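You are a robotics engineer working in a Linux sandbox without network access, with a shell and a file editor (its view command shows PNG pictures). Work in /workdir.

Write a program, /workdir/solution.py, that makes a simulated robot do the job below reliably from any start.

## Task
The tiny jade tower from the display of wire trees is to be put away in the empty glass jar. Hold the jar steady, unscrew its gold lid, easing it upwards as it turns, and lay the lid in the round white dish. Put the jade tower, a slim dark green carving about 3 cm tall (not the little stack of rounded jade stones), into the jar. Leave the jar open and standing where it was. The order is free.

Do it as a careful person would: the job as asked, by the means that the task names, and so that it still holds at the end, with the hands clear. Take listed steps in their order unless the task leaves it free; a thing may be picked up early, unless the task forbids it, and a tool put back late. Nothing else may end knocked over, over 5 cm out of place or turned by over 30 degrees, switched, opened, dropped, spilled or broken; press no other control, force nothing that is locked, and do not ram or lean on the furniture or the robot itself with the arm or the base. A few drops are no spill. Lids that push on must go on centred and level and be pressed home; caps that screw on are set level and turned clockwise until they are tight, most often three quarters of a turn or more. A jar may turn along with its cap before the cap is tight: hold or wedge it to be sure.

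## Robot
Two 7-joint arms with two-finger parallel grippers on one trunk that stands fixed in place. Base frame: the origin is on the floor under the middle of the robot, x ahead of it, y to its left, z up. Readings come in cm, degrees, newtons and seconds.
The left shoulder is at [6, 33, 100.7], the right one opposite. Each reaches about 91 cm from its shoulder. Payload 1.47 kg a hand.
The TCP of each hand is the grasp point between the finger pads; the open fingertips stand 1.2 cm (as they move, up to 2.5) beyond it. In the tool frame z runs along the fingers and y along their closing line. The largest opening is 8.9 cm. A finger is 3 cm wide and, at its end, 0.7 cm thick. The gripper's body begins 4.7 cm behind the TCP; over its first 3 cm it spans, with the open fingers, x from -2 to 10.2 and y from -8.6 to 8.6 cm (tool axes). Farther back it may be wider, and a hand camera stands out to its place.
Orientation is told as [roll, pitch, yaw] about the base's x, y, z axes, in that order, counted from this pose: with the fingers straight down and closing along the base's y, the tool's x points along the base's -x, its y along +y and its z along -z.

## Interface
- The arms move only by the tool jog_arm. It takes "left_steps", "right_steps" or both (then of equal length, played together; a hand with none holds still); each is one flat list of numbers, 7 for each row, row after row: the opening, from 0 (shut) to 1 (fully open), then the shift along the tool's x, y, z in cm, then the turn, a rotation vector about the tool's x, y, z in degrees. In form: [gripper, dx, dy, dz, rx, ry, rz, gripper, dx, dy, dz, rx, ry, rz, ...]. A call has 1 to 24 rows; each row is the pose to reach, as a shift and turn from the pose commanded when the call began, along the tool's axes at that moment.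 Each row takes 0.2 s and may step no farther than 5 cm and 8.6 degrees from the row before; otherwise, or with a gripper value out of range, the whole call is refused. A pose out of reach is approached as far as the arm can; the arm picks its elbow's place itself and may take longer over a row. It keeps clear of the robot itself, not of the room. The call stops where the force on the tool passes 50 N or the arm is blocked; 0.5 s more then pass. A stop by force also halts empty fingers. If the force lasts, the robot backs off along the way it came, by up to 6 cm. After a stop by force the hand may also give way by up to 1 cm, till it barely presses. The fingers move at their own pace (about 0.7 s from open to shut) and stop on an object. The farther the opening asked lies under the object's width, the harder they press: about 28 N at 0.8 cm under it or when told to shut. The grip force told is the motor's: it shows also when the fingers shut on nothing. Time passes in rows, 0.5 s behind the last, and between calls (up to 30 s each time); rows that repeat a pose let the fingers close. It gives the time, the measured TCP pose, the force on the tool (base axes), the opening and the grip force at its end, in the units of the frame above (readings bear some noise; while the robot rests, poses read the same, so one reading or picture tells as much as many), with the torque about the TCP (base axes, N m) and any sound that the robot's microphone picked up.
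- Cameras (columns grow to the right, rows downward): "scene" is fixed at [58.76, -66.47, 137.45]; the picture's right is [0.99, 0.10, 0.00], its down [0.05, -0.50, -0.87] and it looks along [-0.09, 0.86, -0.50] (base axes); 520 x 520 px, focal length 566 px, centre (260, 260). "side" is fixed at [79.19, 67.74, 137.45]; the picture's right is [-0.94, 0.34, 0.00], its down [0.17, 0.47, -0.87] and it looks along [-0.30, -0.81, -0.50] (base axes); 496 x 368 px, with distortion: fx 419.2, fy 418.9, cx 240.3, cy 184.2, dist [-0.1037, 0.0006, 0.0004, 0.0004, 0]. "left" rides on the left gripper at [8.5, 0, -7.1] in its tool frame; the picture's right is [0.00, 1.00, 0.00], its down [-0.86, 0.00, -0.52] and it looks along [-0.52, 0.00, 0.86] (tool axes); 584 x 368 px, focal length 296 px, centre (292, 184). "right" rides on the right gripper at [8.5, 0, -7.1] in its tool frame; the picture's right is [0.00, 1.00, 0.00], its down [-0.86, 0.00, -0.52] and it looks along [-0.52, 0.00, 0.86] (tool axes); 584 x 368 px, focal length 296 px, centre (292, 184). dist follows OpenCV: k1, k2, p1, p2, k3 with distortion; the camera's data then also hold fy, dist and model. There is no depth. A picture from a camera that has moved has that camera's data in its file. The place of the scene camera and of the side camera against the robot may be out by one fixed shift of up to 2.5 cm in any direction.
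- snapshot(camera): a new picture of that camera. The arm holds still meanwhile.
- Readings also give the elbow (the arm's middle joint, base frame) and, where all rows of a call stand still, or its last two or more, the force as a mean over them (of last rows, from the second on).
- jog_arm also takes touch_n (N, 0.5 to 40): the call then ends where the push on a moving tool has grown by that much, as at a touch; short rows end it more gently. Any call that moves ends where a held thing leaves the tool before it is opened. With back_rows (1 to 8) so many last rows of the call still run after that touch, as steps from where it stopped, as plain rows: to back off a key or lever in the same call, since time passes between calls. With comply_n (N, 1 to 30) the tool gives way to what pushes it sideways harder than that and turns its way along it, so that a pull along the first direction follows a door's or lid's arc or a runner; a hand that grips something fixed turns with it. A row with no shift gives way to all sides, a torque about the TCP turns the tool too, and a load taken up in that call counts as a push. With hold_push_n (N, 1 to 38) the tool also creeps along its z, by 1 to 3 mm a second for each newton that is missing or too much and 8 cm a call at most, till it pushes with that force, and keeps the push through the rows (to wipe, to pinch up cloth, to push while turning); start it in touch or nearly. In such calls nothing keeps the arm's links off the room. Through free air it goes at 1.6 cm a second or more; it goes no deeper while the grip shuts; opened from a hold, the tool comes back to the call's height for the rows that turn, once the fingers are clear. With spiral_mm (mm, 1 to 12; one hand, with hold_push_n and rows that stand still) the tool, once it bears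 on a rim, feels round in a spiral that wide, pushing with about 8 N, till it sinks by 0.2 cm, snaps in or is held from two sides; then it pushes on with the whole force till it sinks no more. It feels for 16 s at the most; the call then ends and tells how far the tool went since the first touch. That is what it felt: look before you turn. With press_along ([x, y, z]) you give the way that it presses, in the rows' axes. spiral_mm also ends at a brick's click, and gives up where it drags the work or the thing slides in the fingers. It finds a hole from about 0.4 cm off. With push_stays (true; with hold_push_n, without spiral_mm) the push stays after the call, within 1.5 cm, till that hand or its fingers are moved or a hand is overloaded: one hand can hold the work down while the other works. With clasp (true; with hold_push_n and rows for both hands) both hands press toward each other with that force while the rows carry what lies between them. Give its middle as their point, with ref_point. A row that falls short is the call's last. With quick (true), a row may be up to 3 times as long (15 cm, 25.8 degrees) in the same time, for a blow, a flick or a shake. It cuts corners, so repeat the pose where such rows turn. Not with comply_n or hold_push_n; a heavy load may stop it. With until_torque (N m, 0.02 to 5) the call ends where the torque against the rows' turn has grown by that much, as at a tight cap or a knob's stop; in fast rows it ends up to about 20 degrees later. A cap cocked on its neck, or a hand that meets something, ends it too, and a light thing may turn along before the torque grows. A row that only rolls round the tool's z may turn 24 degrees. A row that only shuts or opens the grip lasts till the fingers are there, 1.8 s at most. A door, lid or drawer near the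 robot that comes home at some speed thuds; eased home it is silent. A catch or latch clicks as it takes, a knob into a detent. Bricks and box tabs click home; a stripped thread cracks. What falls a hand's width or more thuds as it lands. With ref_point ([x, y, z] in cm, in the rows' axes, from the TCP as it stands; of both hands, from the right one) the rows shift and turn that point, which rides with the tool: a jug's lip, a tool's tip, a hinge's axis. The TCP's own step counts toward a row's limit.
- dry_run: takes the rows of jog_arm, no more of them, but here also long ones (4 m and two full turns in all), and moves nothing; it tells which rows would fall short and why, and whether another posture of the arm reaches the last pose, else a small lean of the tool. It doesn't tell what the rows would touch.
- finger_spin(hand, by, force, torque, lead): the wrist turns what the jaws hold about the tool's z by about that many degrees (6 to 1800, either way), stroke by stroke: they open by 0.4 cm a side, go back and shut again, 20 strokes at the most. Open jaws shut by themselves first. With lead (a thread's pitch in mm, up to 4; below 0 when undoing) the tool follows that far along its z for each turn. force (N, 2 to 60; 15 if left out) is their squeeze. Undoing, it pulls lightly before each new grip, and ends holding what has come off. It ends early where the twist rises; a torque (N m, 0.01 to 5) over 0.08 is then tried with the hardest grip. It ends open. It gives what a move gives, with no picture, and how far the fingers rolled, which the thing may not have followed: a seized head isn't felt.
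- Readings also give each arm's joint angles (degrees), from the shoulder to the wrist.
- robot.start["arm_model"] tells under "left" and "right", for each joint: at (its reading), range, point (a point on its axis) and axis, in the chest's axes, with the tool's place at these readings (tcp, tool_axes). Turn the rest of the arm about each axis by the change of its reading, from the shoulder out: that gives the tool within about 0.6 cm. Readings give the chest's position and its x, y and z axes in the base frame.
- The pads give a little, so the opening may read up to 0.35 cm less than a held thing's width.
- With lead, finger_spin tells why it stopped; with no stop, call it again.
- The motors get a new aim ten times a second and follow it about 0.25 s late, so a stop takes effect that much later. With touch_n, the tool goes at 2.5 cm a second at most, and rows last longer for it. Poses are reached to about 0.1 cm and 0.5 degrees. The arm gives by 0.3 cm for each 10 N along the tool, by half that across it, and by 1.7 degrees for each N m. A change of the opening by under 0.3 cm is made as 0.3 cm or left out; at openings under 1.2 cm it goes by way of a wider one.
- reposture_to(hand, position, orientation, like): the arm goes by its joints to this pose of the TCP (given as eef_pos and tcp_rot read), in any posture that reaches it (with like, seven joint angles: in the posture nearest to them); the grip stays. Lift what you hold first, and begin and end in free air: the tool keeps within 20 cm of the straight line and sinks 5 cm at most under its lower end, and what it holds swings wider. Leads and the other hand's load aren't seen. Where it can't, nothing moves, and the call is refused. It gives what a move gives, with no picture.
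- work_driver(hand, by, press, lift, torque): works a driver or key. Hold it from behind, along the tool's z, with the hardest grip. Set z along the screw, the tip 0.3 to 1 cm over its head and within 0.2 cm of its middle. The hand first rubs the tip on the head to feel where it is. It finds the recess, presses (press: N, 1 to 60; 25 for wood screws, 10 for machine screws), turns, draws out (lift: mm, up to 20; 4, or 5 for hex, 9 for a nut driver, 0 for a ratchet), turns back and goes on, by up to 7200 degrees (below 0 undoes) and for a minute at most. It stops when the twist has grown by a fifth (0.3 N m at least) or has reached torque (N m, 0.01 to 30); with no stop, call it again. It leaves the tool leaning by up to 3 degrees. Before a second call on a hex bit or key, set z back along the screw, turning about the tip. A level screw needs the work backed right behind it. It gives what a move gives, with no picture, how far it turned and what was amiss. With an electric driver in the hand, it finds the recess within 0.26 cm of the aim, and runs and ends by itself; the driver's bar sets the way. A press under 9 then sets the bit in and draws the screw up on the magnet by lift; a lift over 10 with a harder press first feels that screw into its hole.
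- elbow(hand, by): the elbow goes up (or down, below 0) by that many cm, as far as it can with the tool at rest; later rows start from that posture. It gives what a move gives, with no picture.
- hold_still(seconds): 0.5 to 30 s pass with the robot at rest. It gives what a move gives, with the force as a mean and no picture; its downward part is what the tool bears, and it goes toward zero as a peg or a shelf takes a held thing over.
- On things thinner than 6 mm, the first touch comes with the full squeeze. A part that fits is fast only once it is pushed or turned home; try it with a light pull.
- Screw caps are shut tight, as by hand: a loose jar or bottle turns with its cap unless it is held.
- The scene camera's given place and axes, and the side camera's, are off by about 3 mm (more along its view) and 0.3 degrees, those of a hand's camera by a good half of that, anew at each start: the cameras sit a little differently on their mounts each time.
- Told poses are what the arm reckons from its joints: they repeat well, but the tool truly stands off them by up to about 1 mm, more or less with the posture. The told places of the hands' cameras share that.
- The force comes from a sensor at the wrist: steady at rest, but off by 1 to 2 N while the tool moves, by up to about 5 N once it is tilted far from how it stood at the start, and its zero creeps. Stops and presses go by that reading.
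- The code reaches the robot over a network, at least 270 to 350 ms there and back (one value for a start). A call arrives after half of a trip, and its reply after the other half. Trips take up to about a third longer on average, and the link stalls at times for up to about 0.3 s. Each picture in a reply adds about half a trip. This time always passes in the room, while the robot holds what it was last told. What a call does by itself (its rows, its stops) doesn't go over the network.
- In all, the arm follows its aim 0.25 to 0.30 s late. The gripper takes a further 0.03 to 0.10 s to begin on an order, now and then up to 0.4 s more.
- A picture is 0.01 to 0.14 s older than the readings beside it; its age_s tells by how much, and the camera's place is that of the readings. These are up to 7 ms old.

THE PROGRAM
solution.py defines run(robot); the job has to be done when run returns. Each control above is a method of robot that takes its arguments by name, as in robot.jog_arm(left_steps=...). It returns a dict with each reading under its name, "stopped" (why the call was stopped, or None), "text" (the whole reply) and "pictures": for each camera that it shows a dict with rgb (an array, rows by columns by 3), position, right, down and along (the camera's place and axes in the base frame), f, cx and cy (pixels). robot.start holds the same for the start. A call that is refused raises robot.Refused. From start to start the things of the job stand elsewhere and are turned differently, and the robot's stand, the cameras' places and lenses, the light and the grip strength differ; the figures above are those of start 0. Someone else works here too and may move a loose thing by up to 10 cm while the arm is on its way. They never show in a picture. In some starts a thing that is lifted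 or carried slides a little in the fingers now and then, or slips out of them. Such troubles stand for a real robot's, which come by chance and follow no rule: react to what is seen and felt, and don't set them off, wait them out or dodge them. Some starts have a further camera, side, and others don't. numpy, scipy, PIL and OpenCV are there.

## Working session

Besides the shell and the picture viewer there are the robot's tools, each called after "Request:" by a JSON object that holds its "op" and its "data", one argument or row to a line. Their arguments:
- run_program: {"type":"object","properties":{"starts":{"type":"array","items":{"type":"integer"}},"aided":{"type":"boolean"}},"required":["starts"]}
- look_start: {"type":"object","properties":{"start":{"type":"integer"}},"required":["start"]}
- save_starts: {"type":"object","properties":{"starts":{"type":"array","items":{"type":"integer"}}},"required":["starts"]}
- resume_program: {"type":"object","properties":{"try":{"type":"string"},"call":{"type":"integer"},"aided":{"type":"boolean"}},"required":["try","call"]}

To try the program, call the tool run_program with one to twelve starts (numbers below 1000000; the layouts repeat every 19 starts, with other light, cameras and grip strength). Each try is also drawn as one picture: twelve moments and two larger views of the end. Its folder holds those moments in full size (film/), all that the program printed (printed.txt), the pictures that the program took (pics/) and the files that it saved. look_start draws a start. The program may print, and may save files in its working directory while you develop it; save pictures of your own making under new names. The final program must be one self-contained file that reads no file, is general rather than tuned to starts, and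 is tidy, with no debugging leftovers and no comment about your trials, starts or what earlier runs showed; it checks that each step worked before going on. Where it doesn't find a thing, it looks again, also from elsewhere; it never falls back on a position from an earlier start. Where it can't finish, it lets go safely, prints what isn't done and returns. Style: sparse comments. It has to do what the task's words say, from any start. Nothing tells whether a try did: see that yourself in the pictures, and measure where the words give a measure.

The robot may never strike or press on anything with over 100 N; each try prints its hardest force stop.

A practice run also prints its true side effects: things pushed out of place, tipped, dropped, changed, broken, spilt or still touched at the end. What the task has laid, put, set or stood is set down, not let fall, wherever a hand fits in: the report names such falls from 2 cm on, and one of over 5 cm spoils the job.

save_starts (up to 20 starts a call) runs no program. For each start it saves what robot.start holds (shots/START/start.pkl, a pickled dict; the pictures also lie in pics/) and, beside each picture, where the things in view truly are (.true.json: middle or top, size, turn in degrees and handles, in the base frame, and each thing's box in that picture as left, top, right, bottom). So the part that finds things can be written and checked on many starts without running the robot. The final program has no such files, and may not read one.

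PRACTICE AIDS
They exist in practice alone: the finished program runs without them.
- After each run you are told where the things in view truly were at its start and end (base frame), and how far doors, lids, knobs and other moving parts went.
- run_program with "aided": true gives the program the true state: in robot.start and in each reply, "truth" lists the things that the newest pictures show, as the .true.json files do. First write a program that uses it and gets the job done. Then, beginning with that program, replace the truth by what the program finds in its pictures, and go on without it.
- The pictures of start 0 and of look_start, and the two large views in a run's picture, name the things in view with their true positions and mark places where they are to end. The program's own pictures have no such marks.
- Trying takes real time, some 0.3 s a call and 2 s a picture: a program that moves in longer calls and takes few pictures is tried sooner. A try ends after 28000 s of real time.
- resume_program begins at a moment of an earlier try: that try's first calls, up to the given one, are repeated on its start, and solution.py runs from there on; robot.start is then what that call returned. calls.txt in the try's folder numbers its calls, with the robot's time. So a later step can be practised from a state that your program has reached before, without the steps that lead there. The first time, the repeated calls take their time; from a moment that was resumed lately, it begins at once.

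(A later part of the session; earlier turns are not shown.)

View /workdir/runs/018_start114/film.png

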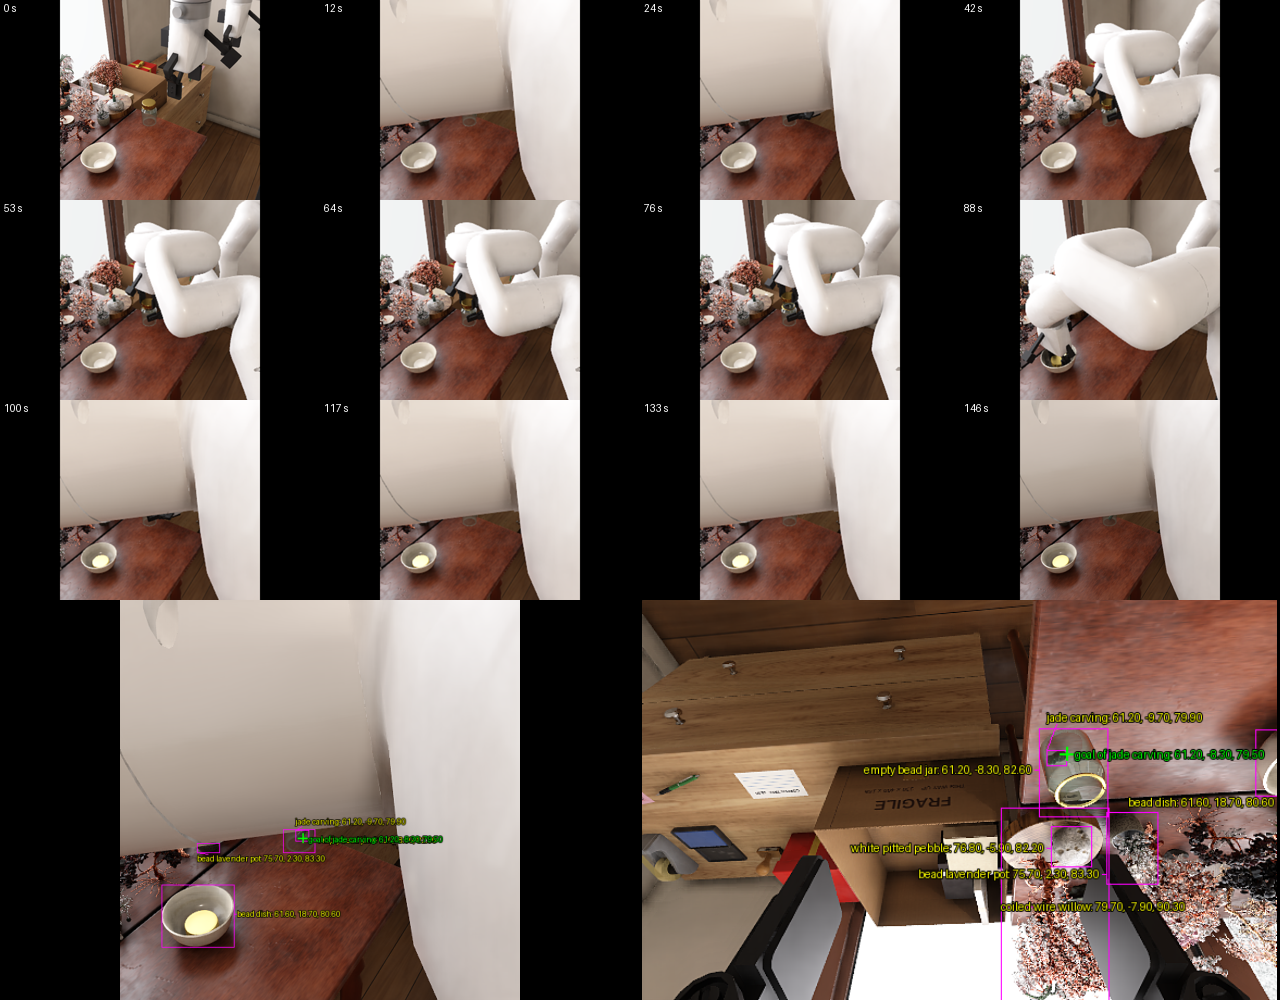

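```bash
cd /workdir && cat dev/build.sh && wc -l dev/main.py && sed -n 1,330p dev/main.py
```

```text
#!/bin/bash
cd /workdir
case "$1" in
 final) cp dev/main.py solution.py;;
 debug) cat dev/main.py dev/tail.py > solution.py;;
 *) (cat dev/main.py dev/tail.py; echo "SEED=0; LID_DROPS=0; TOWER_DROPS=0; SHIFT=0; RANGE={'lid':(.1,.8),'tower':(0,.95)}; $1"; cat dev/inject.py) > solution.py;;
esac
python3 -c "import solution"
919 dev/main.py
"""Open the glass jar, lay its lid in the dish and put the jade tower into the jar.

Lengths are in cm and angles in degrees. A pose is a pair (position, rotation matrix).
"""
from itertools import product

import cv2
import numpy as np
from scipy.spatial.transform import Rotation

TABLE = 78.0
WORK_AREA = (32, -25), (78, 68)
JAR_RADIUS, JAR_RIM = 3.1, TABLE + 9.3
LID_WIDTH, LID_HEIGHT, LID_TOP = 5.25, 1.5, TABLE + 9.65
DISH_RADIUS, DISH_RIM = 5.55, TABLE + 5.1
TOWER_WIDTH, TOWER_LENGTH = 1.3, 3.2
# Keep-out cylinders round the tower's foot: its stone, the round of wood, crowns, trunks and a row of low plants.
DISPLAY = [((0, 0, 0), 3, 10), ((2.7, -2.1, -3.2), 7.7, 10), ((201, 0, 22), 200, 17), ((203.5, 0, 5), 200, 15),
           *(((-1, y, 5), 4.5, 15) for y in range(9, 70, 6))]
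FULL_GAP = 8.89
UP = np.array([0., 0., 1.])
DOWNWARD = np.diag([-1., 1., -1.])
CAMERA = 8.5, 0, -7.1
HOLD_POSTURE = [36, 10, -5, 130, 125, 55, -150]


class Failed(Exception):
    """A step did not work."""


class Slipped(Failed):
    """What was carried has left the fingers."""


# Geometry

def distance(a, b):
    return np.linalg.norm(np.subtract(a, b))


def flat(heading):
    return np.array([np.cos(np.radians(heading)), np.sin(np.radians(heading)), 0])


def heading_of(v):
    return np.degrees(np.arctan2(v[1], v[0]))


def wrap(angle):
    return (angle + 180) % 360 - 180


def at_height(point, z):
    return np.array([point[0], point[1], z], float)


def lean(heading, tilt, roll=0):
    """Fingers leaning by tilt from straight down toward heading; the camera trails unless rolled."""
    return Rotation.from_euler('ZYZ', [heading, -tilt, roll], degrees=True).as_matrix() @ DOWNWARD


def turned(rotation, angle):
    return Rotation.from_euler('z', angle, degrees=True).as_matrix() @ rotation


def turn_between(a, b):
    return Rotation.from_matrix(a.T @ b).as_rotvec(degrees=True)


def shifted(pose, shift):
    return pose[0] + shift, pose[1]


def fingertip(gap):
    """How far the fingertips stand beyond the TCP."""
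    return np.sqrt(5.5 ** 2 - (gap / 2 - .9) ** 2) - 3


def hand_points(pose, gap):
    finger = [(x, side * (gap / 2 + out), fingertip(gap) - back)
              for x, side in product((-1.5, 0, 1.5), (-1, 1))
              for out, back in ((.7, 0), (1.2, 2), (2.2, 3.5), (3.4, 5), (4.6, 7))]
    body = [*product((-2.4, 3.8), (-5.2, -2, 2, 5.2), (-4.7, -8, -12)),
            *product((-5.6,), (-3, 0, 3), (-8.3, -12)), *product((-4, 4), (-4, 4), (-16, -22))]
    camera = [(x, y, z) for x, z in ((6, -6.5), (9.5, -6.75), (10.8, -8.7)) for y in (-1.3, 1.3)]
    return pose[0] + np.array(finger + body + camera) @ pose[1].T


def clearance(points, cylinders):
    """Least distance from the points to upright cylinders given as (centre of the top, radius, height)."""
    least = np.inf
    for top, radius, height in cylinders:
        x, y, z = (points - top).T
        least = min(least, np.maximum.reduce([np.hypot(x, y) - radius, z, -height - z]).min())
    return least


# Pictures

def project(pic, points):
    d = np.asarray(points, float) - pic['position']
    z = np.maximum(d @ pic['along'], 1e-3)
    x, y = d @ pic['right'] / z, d @ pic['down'] / z
    if 'dist' in pic:
        k1, k2, p1, p2, k3 = pic['dist']
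        r = np.minimum(x * x + y * y, 1.5)
        s = 1 + k1 * r + k2 * r * r + k3 * r ** 3
        x, y = (x * s + 2 * p1 * x * y + p2 * (r + 2 * x * x),
                y * s + p1 * (r + 2 * y * y) + 2 * p2 * x * y)
    return np.stack([pic['f'] * x + pic['cx'], pic.get('fy', pic['f']) * y + pic['cy']], -1) - .5


def ray(pic, pixel):
    lens = np.array([[pic['f'], 0, pic['cx']], [0, pic.get('fy', pic['f']), pic['cy']], [0, 0, 1]], float)
    x, y = cv2.undistortPoints(np.float64([[pixel + .5]]), lens, np.float64(pic.get('dist', [0] * 5)))[0, 0]
    d = np.array([x, y, 1]) @ [pic['right'], pic['down'], pic['along']]
    return d / np.linalg.norm(d)


def plane_view(pic, low, high, z, res):
    """The picture's log colours on a level grid: grid points, colours and which are in view."""
    xs, ys = (np.arange(low[i], high[i] + res / 2, res) for i in (0, 1))
    grid = np.stack([*np.meshgrid(xs, ys), np.full((len(ys), len(xs)), z)], -1)
    blur = max(.6, .4 * res * pic['f'] / distance(grid.mean((0, 1)), pic['position']))
    u, v = np.moveaxis(np.clip(project(pic, grid), -9, 9999).astype(np.float32), -1, 0)
    height, width = pic['rgb'].shape[:2]
    seen = (u >= 0) & (u <= width - 1) & (v >= 0) & (v <= height - 1)
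    return grid, cv2.remap(log_colours(pic, blur), u, v, cv2.INTER_LINEAR, borderMode=cv2.BORDER_REPLICATE), seen


def log_colours(pic, blur):
    return cv2.GaussianBlur(np.log(pic['rgb'].astype(np.float32) + 20), (0, 0), blur)


def spread(layer, kernel):
    return cv2.filter2D(np.float32(layer), -1, np.float32(kernel), borderType=cv2.BORDER_CONSTANT)


def is_yellow(img, least=.07):
    r, g, b = np.moveaxis(img, -1, 0)
    return (g - .62 * r - .38 * b > least) & (r > g - .03) & (g > 4.2)


def is_gold(img):
    """Yellow, or burnt out by glare."""
    return is_yellow(img, .03) | (img[..., :2].min(-1) > 5.45)


def is_white(img):
    r, g, b = np.moveaxis(img, -1, 0)
    return (b - r > -.35) & (g - r > -.15) & (g > 4.7)


def greenness(img):
    r, g, b = np.moveaxis(img, -1, 0)
    return np.minimum.reduce([g - (r + b) / 2, g - r + .05, g - b + .03]) * (g < 5.3)


def coloured_area(pic, centre, radius, colour):
    """Area in cm2 that shows the colour within a level circle."""
    res = .08
    grid, img, seen = plane_view(pic, centre - radius, centre + radius, centre[2], res)
    return (colour(img) & seen & (np.linalg.norm(grid - centre, axis=-1) < radius)).sum() * res ** 2


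class Round:
    """A thing known by level circular edges at one height and the colour of a band between two radii."""

    def __init__(self, name, z, radii, band, colour, hollow=False):
        self.name, self.z, self.radii, self.band, self.colour, self.hollow = name, z, radii, band, colour, hollow
        self.at, self.shunned = None, []

    def best_in(self, pic, low, high, res):
        pad = int((max(self.radii) + .6) / res)
        grid, img, seen = plane_view(pic, np.subtract(low, pad * res), np.add(high, pad * res), self.z, res)
        smooth = cv2.GaussianBlur(img, (0, 0), .8)
        gx, gy = (cv2.Sobel(smooth, -1, *order) / (8 * res) for order in ((1, 0), (0, 1)))
        weight = seen / ((gx * gx + gy * gy).sum(-1) + .16)
        u, v = np.meshgrid(*[res * np.arange(-pad, pad + 1)] * 2)
        r, angle = np.hypot(u, v), 2 * np.arctan2(v, u)
        ring = sum(np.exp(-.5 * ((r - radius) / max(.7 * res, .06)) ** 2) for radius in self.radii)
        ring /= ring.sum()
        # Share of the circle along which the picture has an edge that runs with it.
        edge = (spread((gx * gx - gy * gy).sum(-1) * weight, ring * np.cos(angle))
                + spread(2 * (gx * gy).sum(-1) * weight, ring * np.sin(angle)))
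        band = (r >= self.band[0]) & (r <= self.band[1])
        share = spread(self.colour(img) & seen, band / band.sum())
        if self.hollow:
            core = r < .7 * self.band[0]
            share -= spread(is_yellow(img), core / core.sum())
        score = (edge * np.clip(share / .6, 0, 1))[pad:-pad, pad:-pad]
        best = np.unravel_index(score.argmax(), score.shape)
        return score[best], grid[pad:-pad, pad:-pad][best]

    def match(self, pic, span=None):
        area = WORK_AREA if span is None else (self.at - span, self.at + span)
        score, centre = self.best_in(pic, *area, .15)
        return score, self.best_in(pic, centre - .3, centre + .3, .05)[1]

    def find(self, pics):
        score, centre = max((self.match(pic) for pic in pics), key=lambda m: m[0])
        if score > .5:
            self.at = centre
        return score > .5

    def sight(self, pic, span=13):
        """Look near the last place; a partly hidden thing counts only if it hasn't moved."""
        score, centre = self.match(pic, span)
        if score > .5:
            self.at = centre
        return score > .5 or (score > .33 and distance(centre, self.at) < .8)


def green_blobs(pic):
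    """Centre and covariance, in pixels, of each green patch."""
    layer = greenness(log_colours(pic, .8))
    mask = cv2.morphologyEx(np.uint8(layer > .06), cv2.MORPH_CLOSE, np.ones((3, 3)))
    _, labels, stats, _ = cv2.connectedComponentsWithStats(mask)
    patches = (np.nonzero(labels == i) for i in np.flatnonzero(stats[1:, cv2.CC_STAT_AREA] >= 15) + 1)
    return [(np.array([u.mean(), v.mean()]), np.cov(u, v))
            for v, u in patches if np.percentile(layer[v, u], 80) > .085]


def matrix_root(m):
    values, vectors = np.linalg.eigh(m)
    return vectors * np.sqrt(np.maximum(values, 0))[..., None, :] @ np.swapaxes(vectors, -1, -2)


class Tower:
    """The green thing whose outline in two views fits a rod of the tower's size."""

    name = 'tower'
    AXES = np.array([UP] + [flat(a) * np.cos(e) + UP * np.sin(e)
                            for e in np.radians(range(0, 90, 15)) for a in range(0, 360, 5)])
    SPREADS = .3 ** 2 * np.eye(3) + (.92 ** 2 - .3 ** 2) * AXES[:, :, None] * AXES[:, None]

    def __init__(self):
        self.at = self.axis = self.stand = None
        self.shunned = []

    def fit(self, pics, blobs):
        rays = [ray(pic, pixel) for pic, (pixel, _) in zip(pics, blobs)]
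        if rays[0] @ rays[1] > np.cos(np.radians(10)):
            return None
        across = [np.eye(3) - np.outer(d, d) for d in rays]
        centre = np.linalg.solve(sum(across), sum(m @ pic['position'] for m, pic in zip(across, pics)))
        miss = np.linalg.norm(across[0] @ (centre - pics[0]['position']))
        if miss > .5 or not TABLE - .5 < centre[2] < TABLE + 16:
            return None
        if self.stand is not None and centre[0] > self.stand[0] - 4 and distance(centre, self.stand) > 11:
            return None
        squares = 0
        for pic, (_, cov) in zip(pics, blobs):
            slope = (project(pic, centre + .01 * np.eye(3)) - project(pic, centre)).T / .01
            scale = pic['f'] / distance(centre, pic['position'])
            gaps = matrix_root(slope @ self.SPREADS @ slope.T) - matrix_root(cov)
            squares = squares + (gaps ** 2).sum((1, 2)) / scale ** 2 / 2
        return np.sqrt(squares.min()), centre, self.AXES[squares.argmin()]

    def find(self, pics):
        """Pair the last picture with each of the others."""
        fits = (self.fit((pics[-1], other), blobs) for other in pics[:-1]
                for blobs in product(green_blobs(pics[-1]), green_blobs(other)))
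        good = [fit for fit in fits if fit and fit[0] < .2]
        if good:
            _, self.at, self.axis = min(good, key=lambda fit: fit[0])
        return bool(good)

    def sight(self, pic):
        """Whether it is still there; against the light only a trace of green shows along it."""
        across = np.cross(self.axis, ray(pic, project(pic, self.at)))
        lines = self.at + np.outer((-.35, 0, .35), across)[:, None] + np.outer(np.linspace(-1.2, 1.2, 13), self.axis)
        u, v = np.moveaxis(np.float32(project(pic, lines)), -1, 0)
        return np.median(cv2.remap(greenness(log_colours(pic, .8)), u, v, cv2.INTER_LINEAR), axis=1).max() > .012


# Arms

class Link:
    """Calls to the robot, and its latest readings."""

    def __init__(self, robot):
        self.robot, self.readings = robot, robot.start

    def call(self, control, **arguments):
        try:
            reply = getattr(self.robot, control)(**arguments)
        except self.robot.Refused as error:
            raise Failed(f'{control} was refused: {error}') from error
        if 'left_eef_pos' in reply:
            self.readings = reply
        return reply

    def picture(self, camera):
        return self.call('snapshot', camera=camera)['pictures'][camera]


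class Hand:
    def __init__(self, link, name, rest):
        self.link, self.name, self.rest = link, name, rest
        start = link.robot.start
        model, chest, origin = start['arm_model'][name], np.array(start['chest axes']), start['chest position']
        self.zero, self.limits = np.array(model['at']), np.array(model['range']).T
        self.pivots = np.array(model['point']) @ chest + origin
        self.axes = np.array(model['axis']) @ chest
        self.axes /= np.linalg.norm(self.axes, axis=1, keepdims=True)
        self.tool = np.array(model['tcp']) @ chest + origin, (np.array(model['tool_axes']) @ chest).T
        self.shoulder = self.pivots[1]
        self.opening = FULL_GAP
        self.load = self.view = None

    def read(self, key):
        return self.link.readings[f'{self.name}_{key}']

    @property
    def pose(self):
        rotation = Rotation.from_euler('xyz', self.read('tcp_rot'), degrees=True).as_matrix()
        return np.array(self.read('eef_pos')), rotation @ DOWNWARD

    @property
    def gap(self):
        return self.read('finger_gap')

    @property
    def heading(self):
        return heading_of(-self.pose[1][:, 0])

    @property
    def level(self):
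        """Whether the hand lies on its side, as it does to hold the jar."""
```

```bash
cd /workdir && sed -n 330,640p dev/main.py
```

```text
        """Whether the hand lies on its side, as it does to hold the jar."""
        return self.pose[1][2, 0] > .9

    def bearing(self, point):
        return heading_of(point - self.shoulder)

    def look(self):
        self.view = self.link.picture(self.name)
        return self.view

    def forward(self, joints):
        turns = Rotation.from_rotvec(self.axes * (joints - self.zero)[:, None], degrees=True).as_matrix()
        rotation, shift, pivots, axes = np.eye(3), np.zeros(3), [], []
        for pivot, axis, turn in zip(self.pivots, self.axes, turns):
            pivots.append(rotation @ pivot + shift)
            axes.append(rotation @ axis)
            shift = rotation @ (pivot - turn @ pivot) + shift
            rotation = rotation @ turn
        return rotation @ self.tool[0] + shift, rotation @ self.tool[1], np.array(pivots), np.array(axes)

    def solve(self, pose, posture=None):
        """Joint angles for the pose near the posture (elbow up if none is given), or None."""
        if posture is None:
            side = 1 if self.name == 'right' else -1
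            bearing, heading = self.bearing(pose[0]), heading_of(-pose[1][:, 0])
            posture = [side * bearing, 0, 0, 100, 0, 80, wrap(side * (bearing - heading) - 180)]
        joints = np.array(posture, float)
        for step in range(50):
            position, rotation, pivots, axes = self.forward(joints)
            error = np.r_[pose[0] - position, 20 * Rotation.from_matrix(pose[1] @ rotation.T).as_rotvec()]
            jacobian = np.c_[np.cross(axes, position - pivots), 20 * axes].T
            inverse = jacobian.T @ np.linalg.inv(jacobian @ jacobian.T + .5 * np.eye(6))
            change = np.degrees(inverse @ error)
            if step < 35:
                change += .2 * (np.eye(7) - inverse @ jacobian) @ (posture - joints)
            joints = np.clip(joints + change / max(1, abs(change).max() / 15), self.limits[0] + 6, self.limits[1] - 6)
        return joints if np.linalg.norm(error) < .2 else None

    def joints_for(self, pose, posture):
        joints = self.solve(pose, posture)
        if joints is None:
            raise Failed(f'the {self.name} arm cannot reach its aim')
        return joints

    def jog(self, rows, touch=None, **options):
        """Play rows of shift and turn; True if a touch ended them."""
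        options[f'{self.name}_steps'] = [float(x) for row in rows for x in (self.opening / FULL_GAP, *row)]
        if touch:
            options['touch_n'] = touch
        stopped = self.link.call('jog_arm', **options)['stopped']
        if self.load is not None and (self.gap < self.opening + .35 or 'left the tool' in (stopped or '')):
            self.load = None
            raise Slipped(f'the {self.name} hand lost what it held')
        if stopped and not touch:
            raise Failed(f'the {self.name} arm was stopped: {stopped}')
        return bool(stopped)

    def move(self, *poses, step=4., touch=None):
        """Go through the poses along straight lines; True if a touch ended the move."""
        path = [self.pose]
        for position, rotation in poses:
            start, turn = path[-1], turn_between(path[-1][1], rotation)
            count = int(max(distance(position, start[0]) / step, np.linalg.norm(turn) / 7.5)) + 1
            path += [(start[0] + (position - start[0]) * s,
                      start[1] @ Rotation.from_rotvec(turn * s, degrees=True).as_matrix())
                     for s in np.arange(1, count + 1) / count]
        for first in range(1, len(path), 24):
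            part = path[first:first + 24]
            position, rotation = self.pose
            if self.jog([(*(p - position) @ rotation, *turn_between(rotation, r)) for p, r in part], touch):
                return True
            position, rotation = self.pose
            if distance(position, part[-1][0]) > .8 or np.linalg.norm(turn_between(rotation, part[-1][1])) > 4:
                raise Failed(f'the {self.name} arm fell short of its aim')
        return False

    def rise(self, z):
        position, rotation = self.pose
        if position[2] < z:
            self.move((at_height(position, z), rotation))

    def travel(self, pose, posture=None):
        """Cross free air, turning the wrist the way its range allows, and that away from the display."""
        goal, joints = self.joints_for(pose, posture), np.array(self.read('joint angles'))
        here, via = self.pose[0], []
        if abs(goal[6] - joints[6]) > 110:
            for s in np.linspace(0, 1, 5):
                position = here + (pose[0] - here) * s
                position = at_height((min(position[0], 56), position[1]), max(position[2], TABLE + 19))
                out = position - self.shoulder
                position -= flat(heading_of(out)) * max(0, np.hypot(*out[:2]) - 58)
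                via.append((position, self.forward(joints + (goal - joints) * s)[1]))
        self.move(*via, pose)

    def swing(self, pose, posture=None):
        joints = self.joints_for(pose, posture)
        angles = Rotation.from_matrix(pose[1] @ DOWNWARD).as_euler('xyz', degrees=True)
        self.link.call('reposture_to', hand=self.name, position=pose[0].tolist(),
                       orientation=angles.tolist(), like=joints.tolist())
        if distance(self.pose[0], pose[0]) > 2:
            raise Failed(f'the {self.name} arm did not change its posture')

    def open_to(self, gap):
        """Set the opening for the next moves, unless the hand carries something."""
        if self.load is None:
            self.opening = gap

    def set_fingers(self, opening):
        self.opening = min(opening, FULL_GAP)
        self.jog([(0,) * 6] * 2)

    def grasp(self, width, spare=.6):
        self.set_fingers(max(0, width - 1.7))
        if not -.6 < self.gap - width < spare:
            raise Failed(f'the {self.name} hand closed to {self.gap:.1f} cm, not {width:.1f} cm')

    def press_down(self, force):
        """Keep pressing until this hand moves again."""
        force = max(1., force + self.read('contact_force')[2])
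        self.jog([(0,) * 6] * 6, hold_push_n=force, press_along=(-UP @ self.pose[1]).tolist(), push_stays=True)

    def carry(self, centre):
        """Note where the middle of the grasped thing lies in the tool frame."""
        position, rotation = self.pose
        self.load = (centre - position) @ rotation * (1, 0, 1)

    def release(self, by):
        self.load = None
        self.set_fingers(self.gap + by)


# The job

class Job:
    def __init__(self, robot):
        self.link = Link(robot)
        self.left = Hand(self.link, 'left', (np.array([48., 56., TABLE + 28]), lean(265, 0)))
        self.right = Hand(self.link, 'right', (np.array([46., -20., TABLE + 28]), lean(-5, 15)))
        self.ready = np.array([48., -2., TABLE + 25]), lean(61, 80, 180)
        self.fixed_cameras = [name for name in robot.start['pictures'] if name not in ('left', 'right')]
        disc = (LID_WIDTH / 2,), (0, 2.3), is_gold
        self.shut_jar = Round('jar', LID_TOP, *disc)
        self.open_jar = Round('open jar', TABLE + 8, (2.3, 2.65), (2.38, 2.58), is_gold, hollow=True)
        self.loose_lid = Round('lid', TABLE + LID_HEIGHT, *disc)
        self.dish = Round('dish', DISH_RIM, (DISH_RADIUS,), (4.3, 5.3), is_white)
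        self.tower = Tower()
        self.jar = self.shut_jar
        self.hold = None
        self.lid_done = self.tower_done = False

    # Looking and planning

    def search(self, hand, thing):
        """Look from above the last known place, then all over the table, then with the fixed cameras."""
        places = [(x, y, TABLE) for y in (22, -4, 48) for x in (50, 61)]
        if thing.at is not None:
            places = [thing.at, *sorted(places, key=lambda place: distance(place, thing.at))]
        self.make_way_for(hand)
        hand.open_to(FULL_GAP)
        for turn, place in product((-25, -80, 70), places):
            heading = hand.bearing(place) + turn
            poses = ((at_height(place - back * flat(heading), TABLE + up), lean(heading, 0))
                     for back, up in ((4, 28), (4, 21), (9, 21)))
            pose = next((pose for pose in poses if pose[0][0] < 65 and hand.solve(pose) is not None), None)
            if pose and not self.attempt(lambda: hand.travel(pose)) and thing.find([hand.look()]):
                return
        if not thing.find([self.link.picture(name) for name in self.fixed_cameras]):
            raise Failed(f'the {thing.name} was not found')

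    def vessels(self, but=None):
        things = (self.jar, JAR_RIM, JAR_RADIUS), (self.dish, DISH_RIM, DISH_RADIUS)
        return [(at_height(thing.at, top), radius, 10) for thing, top, radius in things
                if thing is not but and thing.at is not None]

    def obstacles(self, but=None):
        display = [] if self.tower.stand is None else [(self.tower.stand + offset, *size) for offset, *size in DISPLAY]
        return self.vessels(but) + display

    def hidden(self, point, pose, but=None):
        """By how much the jar or the dish cuts into the hand camera's view of the point."""
        line = np.linspace(point, pose[0] + pose[1] @ CAMERA, 20)
        return max(0, 2 - clearance(line, self.vessels(but)))

    def choose(self, thing, options, posture=None):
        """The cheapest of (cost, hand, gap, poses, ...) that is clear of other things and within reach."""
        obstacles = self.obstacles(but=thing)
        rated = []
        for cost, hand, gap, poses, *more in options:
            points = np.vstack([hand_points(pose, gap) for pose in poses])
            room = clearance(points, obstacles)
            if room > -.5:
                toward_display = points[points[:, 2] < TABLE + 26, 0].max(initial=0) - max(thing.at[0], 64)
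                cost += np.interp(room, (-.5, .2, 1), (20, 2, 0)) + max(0, toward_display) / 4
                cost += sum(self.hidden(thing.at, pose, but=thing) for pose in poses[:-1])
                cost += 4 * sum(np.linalg.norm(turn_between(poses[-1][1], way)) < 10 for way in thing.shunned)
                rated.append((cost, hand, gap, poses, *more))
        for _, hand, gap, poses, *more in sorted(rated, key=lambda option: option[0]):
            if all(hand.solve(pose, posture) is not None for pose in (poses[0], poses[-1])):
                return hand, gap, poses, *more
        raise Failed(f'there is no clear way to the {thing.name}')

    def approach(self, thing, options, posture=None):
        """Close in pose by pose, looking at each, and return the hand and the last pose, not yet reached.

        If the thing has moved, begin anew; if it was only badly seen or hemmed in, come another way.
        """
        for _ in range(5):
            aim = thing.at
            hand, gap, poses, *more = self.choose(thing, options(), posture)
            self.make_way_for(hand)
            hand.open_to(gap)
            hand.travel(poses[0], posture)
            for stage, pose in enumerate(poses[:-1]):
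                if stage and hand.move(shifted(pose, thing.at - aim), step=1, touch=3):
                    seen = False
                    break
                last = thing.at
                seen = thing.sight(hand.look())
                if not seen or distance(thing.at, last) > 1:
                    break
            else:
                return hand, shifted(poses[-1], thing.at - aim), *more
            self.back_off(hand, poses[0][0][2])
            if thing is self.tower:
                self.find_tower()
            elif not seen and hand.level:
                break
            elif not seen:
                self.search(hand, thing)
            if distance(thing.at, aim) < 1:
                thing.shunned.append(poses[-1][1])
        raise Failed(f'the {thing.name} could not be approached')

    def back_off(self, hand, z):
        """Rise to z, drawing back first if the hand is under the trees."""
        position, rotation = hand.pose
        if self.tower.stand is not None and distance(position, self.tower.stand + 4 * UP) < 6:
            hand.move((position + (-3, 0, .6), rotation), (position + (-7, 0, 5), rotation), step=1)
        hand.rise(z)

    def park(self, hand):
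        if distance(hand.pose[0], hand.rest[0]) < 2:
            return
        if hand.level:
            hand.move(self.ready)
            hand.swing(hand.rest)
        else:
            hand.open_to(FULL_GAP)
            hand.travel(hand.rest)

    def make_way_for(self, hand):
        if not self.hold:
            self.park(self.left if hand is self.right else self.right)

    def overlook(self, thing, hands):
        """A picture from nearly straight above the thing."""
        def options():
            for hand, turn, tilt in product(hands, range(0, 360, 20), (0, -15)):
                heading = hand.heading + turn
                rotation = lean(heading, tilt)
                camera = at_height(thing.at - 3 * flat(heading), TABLE + 25)
                cost = abs(wrap(turn)) / 60 + abs(tilt) / 30 + 3 * hands.index(hand)
                yield cost, hand, FULL_GAP, [(camera - rotation @ CAMERA, rotation)] * 2
        return self.approach(thing, options)[0].view

    # The lid

    def survey(self):
        pictures = self.link.robot.start['pictures']
        for thing in (self.shut_jar, self.dish):
            if not thing.find([pictures['left'], pictures['right']]):
                thing.find(pictures.values())
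        self.left.swing(self.left.rest)

    def hold_jar(self):
        def options():
            for turn in (27, 20, 34, 12, 42, 3, 50):
                heading = self.right.bearing(self.jar.at) + turn
                grip = at_height(self.jar.at, TABLE + 5.2) - .7 * flat(heading)
                yield abs(turn - 27) / 7, self.right, FULL_GAP, [
                    (grip - back * flat(heading) + up * UP, lean(heading, 80, 180))
                    for back, up in ((10, 13), (4.5, 5), (0, 0))], heading

        for thing in (self.jar, self.dish):
            if thing.at is None:
                self.search(self.left, thing)
        self.park(self.left)
        self.right.swing(self.ready, HOLD_POSTURE)
        _, pose, heading = self.approach(self.jar, options, HOLD_POSTURE)
        self.hold = pose, heading
        if self.right.move(pose, step=1, touch=3):
            raise Failed('the fingers did not fit round the jar')
        self.right.grasp(2 * JAR_RADIUS)

    def release_jar(self):
        if self.hold:
            (pose, heading), self.hold = self.hold, None
            if self.right.opening < FULL_GAP:
                # Ease off the push, then slide the jar back to where it was gripped.
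                eased = shifted(self.right.pose, .35 * UP)
                slid = (eased[0] - pose[0]) * (1, 1, 0)
                self.right.move(eased, shifted(eased, -slid), step=.5)
                self.jar.at = self.jar.at - slid
            self.right.set_fingers(FULL_GAP)
            self.right.move(*(shifted(pose, up * UP - back * flat(heading)) for back, up in ((4.5, 5), (10, 13))))

    def unscrew(self):
        left, right, heading = self.left, self.right, self.hold[1]
        # The left hand's camera swings to and fro on the side away from the right hand.
        first, grip_z = lean(heading + 145, 0), LID_TOP + 1.05
        inward = -flat(left.bearing(self.jar.at))
```

```bash
cd /workdir && sed -n 640,920p dev/main.py
```

```text
        inward = -flat(left.bearing(self.jar.at))
        for slide in range(12):
            if left.solve((at_height(self.jar.at + slide * inward, grip_z + 6), first)) is not None:
                break
        if slide:
            right.move(shifted(right.pose, slide * inward), step=.5)
            self.jar.at = self.jar.at + slide * inward
        right.press_down(7)
        left.open_to(LID_WIDTH + 1.9)
        left.travel((at_height(self.jar.at + 8 * inward, grip_z + 11), first))
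        left.move((at_height(self.jar.at, grip_z + 6), first))
        if not self.jar.sight(left.look(), span=2):
            raise Failed('the lid is not seen on the held jar')
        across = flat(heading + 90)
        self.jar.at = self.jar.at + across * ((right.pose[0] - self.jar.at) @ across)
        if left.move((at_height(self.jar.at, grip_z), first), step=.8, touch=4):
            raise Failed('the fingers did not fit round the lid')
        for _ in range(16):
            left.grasp(LID_WIDTH)
            left.jog([(0, 0, -.02 * i, 0, 0, -10 * i) for i in range(1, 8)])
            turned = left.pose
            if not left.jog([(0, 0, -up, 0, 0, 0) for up in (*np.arange(.15, 1.3, .15), 1.6, 2.1, 2.7)], touch=4):
                break
            left.move(turned)
            left.release(1.2)
            left.move((at_height(self.jar.at, turned[0][2]), first))
        else:
            raise Failed('the lid did not come off')
        self.open_jar.at, self.jar = at_height(self.jar.at, self.open_jar.z), self.open_jar
        left.carry(left.pose[0] - 1.85 * UP)

    def pick_lid(self):
        def options():
            for heading, tilt in product(range(0, 360, 15), (0, 15, 30)):
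                cost = tilt / 10 + abs(wrap(heading - self.left.heading)) / 90
                yield cost, self.left, LID_WIDTH + 1.6, self.poses_over(self.loose_lid.at, TABLE, heading, tilt, 0)

        self.search(self.left, self.loose_lid)
        _, pose = self.approach(self.loose_lid, options)
        self.take_flat(self.left, pose, at_height(self.loose_lid.at, TABLE + LID_HEIGHT / 2), LID_WIDTH)

    def poses_over(self, centre, floor, heading, tilt, offset):
        """Stages down to just over the floor round a low thing; offset is its place across the fingers."""
        rotation = lean(heading, tilt)
        tips = at_height(centre, floor + (1.5 - abs(offset)) * abs(rotation[2, 0]))
        return [(tips - rotation @ (offset, 0, 2.5) + up * UP, rotation) for up in (13, 3.5, .7)]

    def take_flat(self, hand, pose, centre, width, spare=.6):
        """Feel for the surface beside the thing, grip it just above that and lift it."""
        if hand.move(pose, step=.5, touch=2):
            raise Failed('the fingers came down on something')
        hand.move(shifted(pose, -1.6 * UP), step=.2, touch=2)
        hand.move(shifted(hand.pose, (.2 + fingertip(width) - fingertip(hand.gap)) * UP))
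        hand.grasp(width, spare)
        hand.carry(centre)
        hand.move(shifted(hand.pose, 13 * UP), step=2)

    def lay_lid(self):
        left = self.left

        def options():
            for turn in range(0, 360, 20):
                rotation = turned(left.pose[1], turn)
                yield abs(wrap(turn)) / 30, left, left.gap, [
                    (at_height(self.dish.at, DISH_RIM + up) - rotation @ left.load, rotation) for up in (7, 2.5, -3.5)]

        _, pose = self.approach(self.dish, options)
        if not left.move(shifted(pose, -UP), step=.3, touch=2.5) or left.pose[0][2] > pose[0][2] + 2.5:
            raise Failed('the lid did not reach the bottom of the dish')
        left.move(shifted(left.pose, .15 * UP))
        left.release(.7)
        left.rise(TABLE + 19)

    def lid_in_dish(self):
        pic = self.overlook(self.dish, [self.left])
        centre = at_height(self.dish.at, TABLE + 2.2)
        laid = Round('lid', centre[2], self.loose_lid.radii, self.loose_lid.band, is_gold)
        laid.at = centre
        return laid.match(pic, 2.5)[0] > .55 or coloured_area(pic, centre, 4, is_yellow) > 10

    def put_lid_away(self):
        if self.jar is self.open_jar:
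            self.shut_jar.at = at_height(self.jar.at, LID_TOP)
            self.left.travel((at_height(self.jar.at - 10 * flat(self.left.bearing(self.jar.at)), TABLE + 22),
                              lean(self.left.bearing(self.jar.at) - 25, 0)))
            pic = self.left.look()
            if not self.open_jar.sight(pic) and self.shut_jar.sight(pic, span=2):
                self.jar = self.shut_jar
        if self.jar is self.shut_jar:
            self.hold_jar()
            self.unscrew()
            self.lay_lid()
        elif not self.lid_in_dish():
            self.pick_lid()
            self.lay_lid()
        self.lid_done = self.lid_in_dish()
        if not self.lid_done:
            raise Failed('the lid is not seen in the dish')

    # The tower

    def views_of(self, point):
        """Pictures from two sides of the point, as far as a hand gets there."""
        hand = self.right if point[1] < 16 else self.left
        ahead = min(hand.bearing(point) - 22, 20)
        tilt, z = 20 if point[2] > TABLE + 4 else 10, max(point[2] + 12, TABLE + 17)
        self.make_way_for(hand)
        hand.open_to(FULL_GAP)
        cameras = []
        for side in (-1, 1):
            options = []
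            for turn, back in product(range(-75, 76, 15), (9, 12, 15, 19, 4)):
                heading = ahead + turn
                pose = (at_height(point + 6 * side * flat(heading + 90) - back * flat(heading), z),
                        lean(heading - 8 * side, tilt))
                camera = pose[0] + pose[1] @ CAMERA
                if all(distance(camera, other) > 10 for other in cameras) and clearance(
                        hand_points(pose, FULL_GAP), self.obstacles()) > 1:
                    options.append((abs(turn) / 15 + abs(back - 9) / 5 + 5 * self.hidden(point, pose), pose, camera))
            for _, pose, camera in sorted(options, key=lambda option: option[0]):
                if hand.solve(pose) is not None:
                    if not self.attempt(lambda: hand.travel(pose)):
                        cameras.append(camera)
                        yield hand.look()
                    break

    def find_tower(self):
        tower, pics = self.tower, []
        if tower.at is not None:
            pics += self.views_of(tower.at)
            if tower.find(pics):
                return
        display = [(71, y, TABLE + 11) for y in (-6, 12, 32, 50)]
        table = [(x, y, TABLE) for y in (-4, 14, 32, 50) for x in (62, 48)]
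        for point in display + table if tower.stand is None else table + [tower.stand]:
            for pic in self.views_of(np.array(point, float)):
                pics.append(pic)
                if tower.find(pics):
                    if tower.find(list(self.views_of(tower.at))):
                        return
                    break
        raise Failed('the tower was not found')

    def tower_grasps(self):
        centre, axis = self.tower.at, self.tower.axis
        hands = (self.right, 0), (self.left, 1)
        if axis[2] > .8:
            # Standing: take the upper half, coming in level, below the crowns of the trees.
            for (hand, cost), heading in product(hands, range(-180, 180, 15)):
                rotation = lean(heading, 33)
                grip = centre + .1 * UP - rotation @ (.2, 0, 2.45)
                stages = (7, max(4, JAR_RIM + 4 - grip[2])), (3.5, .5), (0, 0)
                yield 3 * cost + abs(heading) / 10, hand, 3., [
                    (grip - back * flat(heading) + up * UP, rotation) for back, up in stages]
            return
        floor = TABLE if centre[2] < TABLE + 1.6 else centre[2] - TOWER_WIDTH / 2
        for (hand, cost), turn, tilt in product(hands, range(0, 360, 15), (0, 15, -15, 30, -30, 40, -45, -55)):
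            askew = np.radians(abs(wrap(2 * turn)) / 2)
            width = TOWER_WIDTH * np.cos(askew) + TOWER_LENGTH * np.sin(askew)
            poses = self.poses_over(centre, floor, heading_of(axis) + turn, tilt, 1.8 * np.sin(np.radians(tilt)))
            yield cost + 5 * np.sin(1.4 * askew) + abs(tilt) / 12, hand, width + 1.5, poses

    def pick_tower(self):
        hand, pose = self.approach(self.tower, self.tower_grasps)
        if self.tower.axis[2] <= .8:
            self.take_flat(hand, pose, self.tower.at, TOWER_WIDTH, spare=2.4)
            return hand
        if hand.move(pose, step=.5, touch=2):
            raise Failed('the fingers met something beside the tower')
        hand.grasp(TOWER_WIDTH)
        hand.carry(self.tower.at)
        hand.move(shifted(pose, .6 * UP), step=1)
        self.back_off(hand, JAR_RIM + 6)
        return hand

    def drop_tower(self, hand):
        def options():
            for turn, tilt in product(range(0, 360, 15), (33, 25, 40, 12)):
                rotation = lean(hand.bearing(self.jar.at) - 20 + turn, tilt)
                cost = abs(wrap(turn)) / 30 + abs(tilt - 31) / 8
                yield cost, hand, hand.gap, [
                    (at_height(self.jar.at, JAR_RIM + up) - rotation @ hand.load, rotation) for up in (5.7, 2.9, .3)]

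        _, pose = self.approach(self.jar, options)
        hand.move(pose, step=.3, touch=1.5)
        if hand_points(hand.pose, hand.gap)[:, 2].min() > JAR_RIM + .5:
            raise Failed('the tower does not go into the mouth of the jar')
        hand.release(.45)
        hand.rise(JAR_RIM + 9)

    def tower_in_jar(self, hands):
        pic = self.overlook(self.jar, hands)
        return coloured_area(pic, at_height(self.jar.at, TABLE + 1.5), 2.7, lambda img: greenness(img) > .07) > .5

    def put_tower_away(self):
        if self.tower.stand is not None and distance(self.tower.at[:2], self.jar.at[:2]) < 6:
            self.tower_done = self.tower_in_jar([self.right, self.left])
            if self.tower_done:
                return
        self.find_tower()
        if self.tower.stand is None:
            self.tower.stand = self.tower.at - TOWER_LENGTH / 2 * UP
        hand = self.pick_tower()
        try:
            self.drop_tower(hand)
        finally:
            self.tower.at = at_height(hand.pose[0], TABLE)
        self.tower_done = self.tower_in_jar([hand, self.left if hand is self.right else self.right])
        if not self.tower_done:
            raise Failed('the tower is not seen in the jar')

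    # Letting go and trying again

    def set_down(self, hand):
        hand.rise(JAR_RIM + 6)
        position, rotation = hand.pose
        spots = [np.array([x, y, TABLE + 1.]) for x in (52, 58) for y in range(8, 50, 4)]
        for spot in sorted(spots, key=lambda spot: distance(spot, position)):
            facing = turned(rotation, hand.bearing(spot) - 30 - hand.heading)
            pose = spot - facing @ hand.load, facing
            if clearance(hand_points(pose, FULL_GAP), self.obstacles()) > 3 and hand.solve(pose) is not None:
                hand.travel(shifted(pose, 14 * UP))
                hand.move(shifted(pose, 3 * UP))
                hand.move(shifted(pose, -UP), step=.3, touch=2)
                hand.release(1)
                if self.tower.stand is not None:
                    self.tower.at = spot
                return

    def withdraw(self):
        """Set down whatever is held, let go of the jar and take both hands clear."""
        def free(hand):
            if hand.load is not None:
                self.set_down(hand)
            elif hand.gap > hand.opening + .35:
                hand.release(1)

        for step in (lambda: free(self.left), lambda: self.back_off(self.left, TABLE + 19),
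                     lambda: self.park(self.left), self.release_jar,
                     lambda: free(self.right), lambda: self.back_off(self.right, TABLE + 17),
                     lambda: self.park(self.right)):
            self.attempt(step)

    @staticmethod
    def attempt(step):
        """Run the step and return what went wrong, if anything."""
        try:
            step()
        except Failed as error:
            print(f'Problem: {error}.')
            return error
        return None

    def persist(self, step):
        patience = 20
        while patience > 0:
            error = self.attempt(step)
            self.withdraw()
            if not error:
                return
            if isinstance(error, Slipped):
                patience -= 1
            elif (patience := patience - 4) > 0:
                self.attempt(lambda: self.search(self.left, self.jar))
                self.attempt(lambda: self.search(self.left, self.dish))

    def do(self):
        self.attempt(self.survey)
        self.persist(self.put_lid_away)
        if self.jar is self.open_jar:
            self.persist(self.put_tower_away)
        results = {'the jar is not open': self.jar is self.open_jar,
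                   'the lid is not in the dish': self.lid_done,
                   'the tower is not in the jar': self.tower_done}
        missing = '; '.join(text for text, done in results.items() if not done)
        print(f'Not done: {missing}.' if missing else 'Done: the lid is in the dish and the tower in the jar.')


def run(robot):
    Job(robot).do()
```

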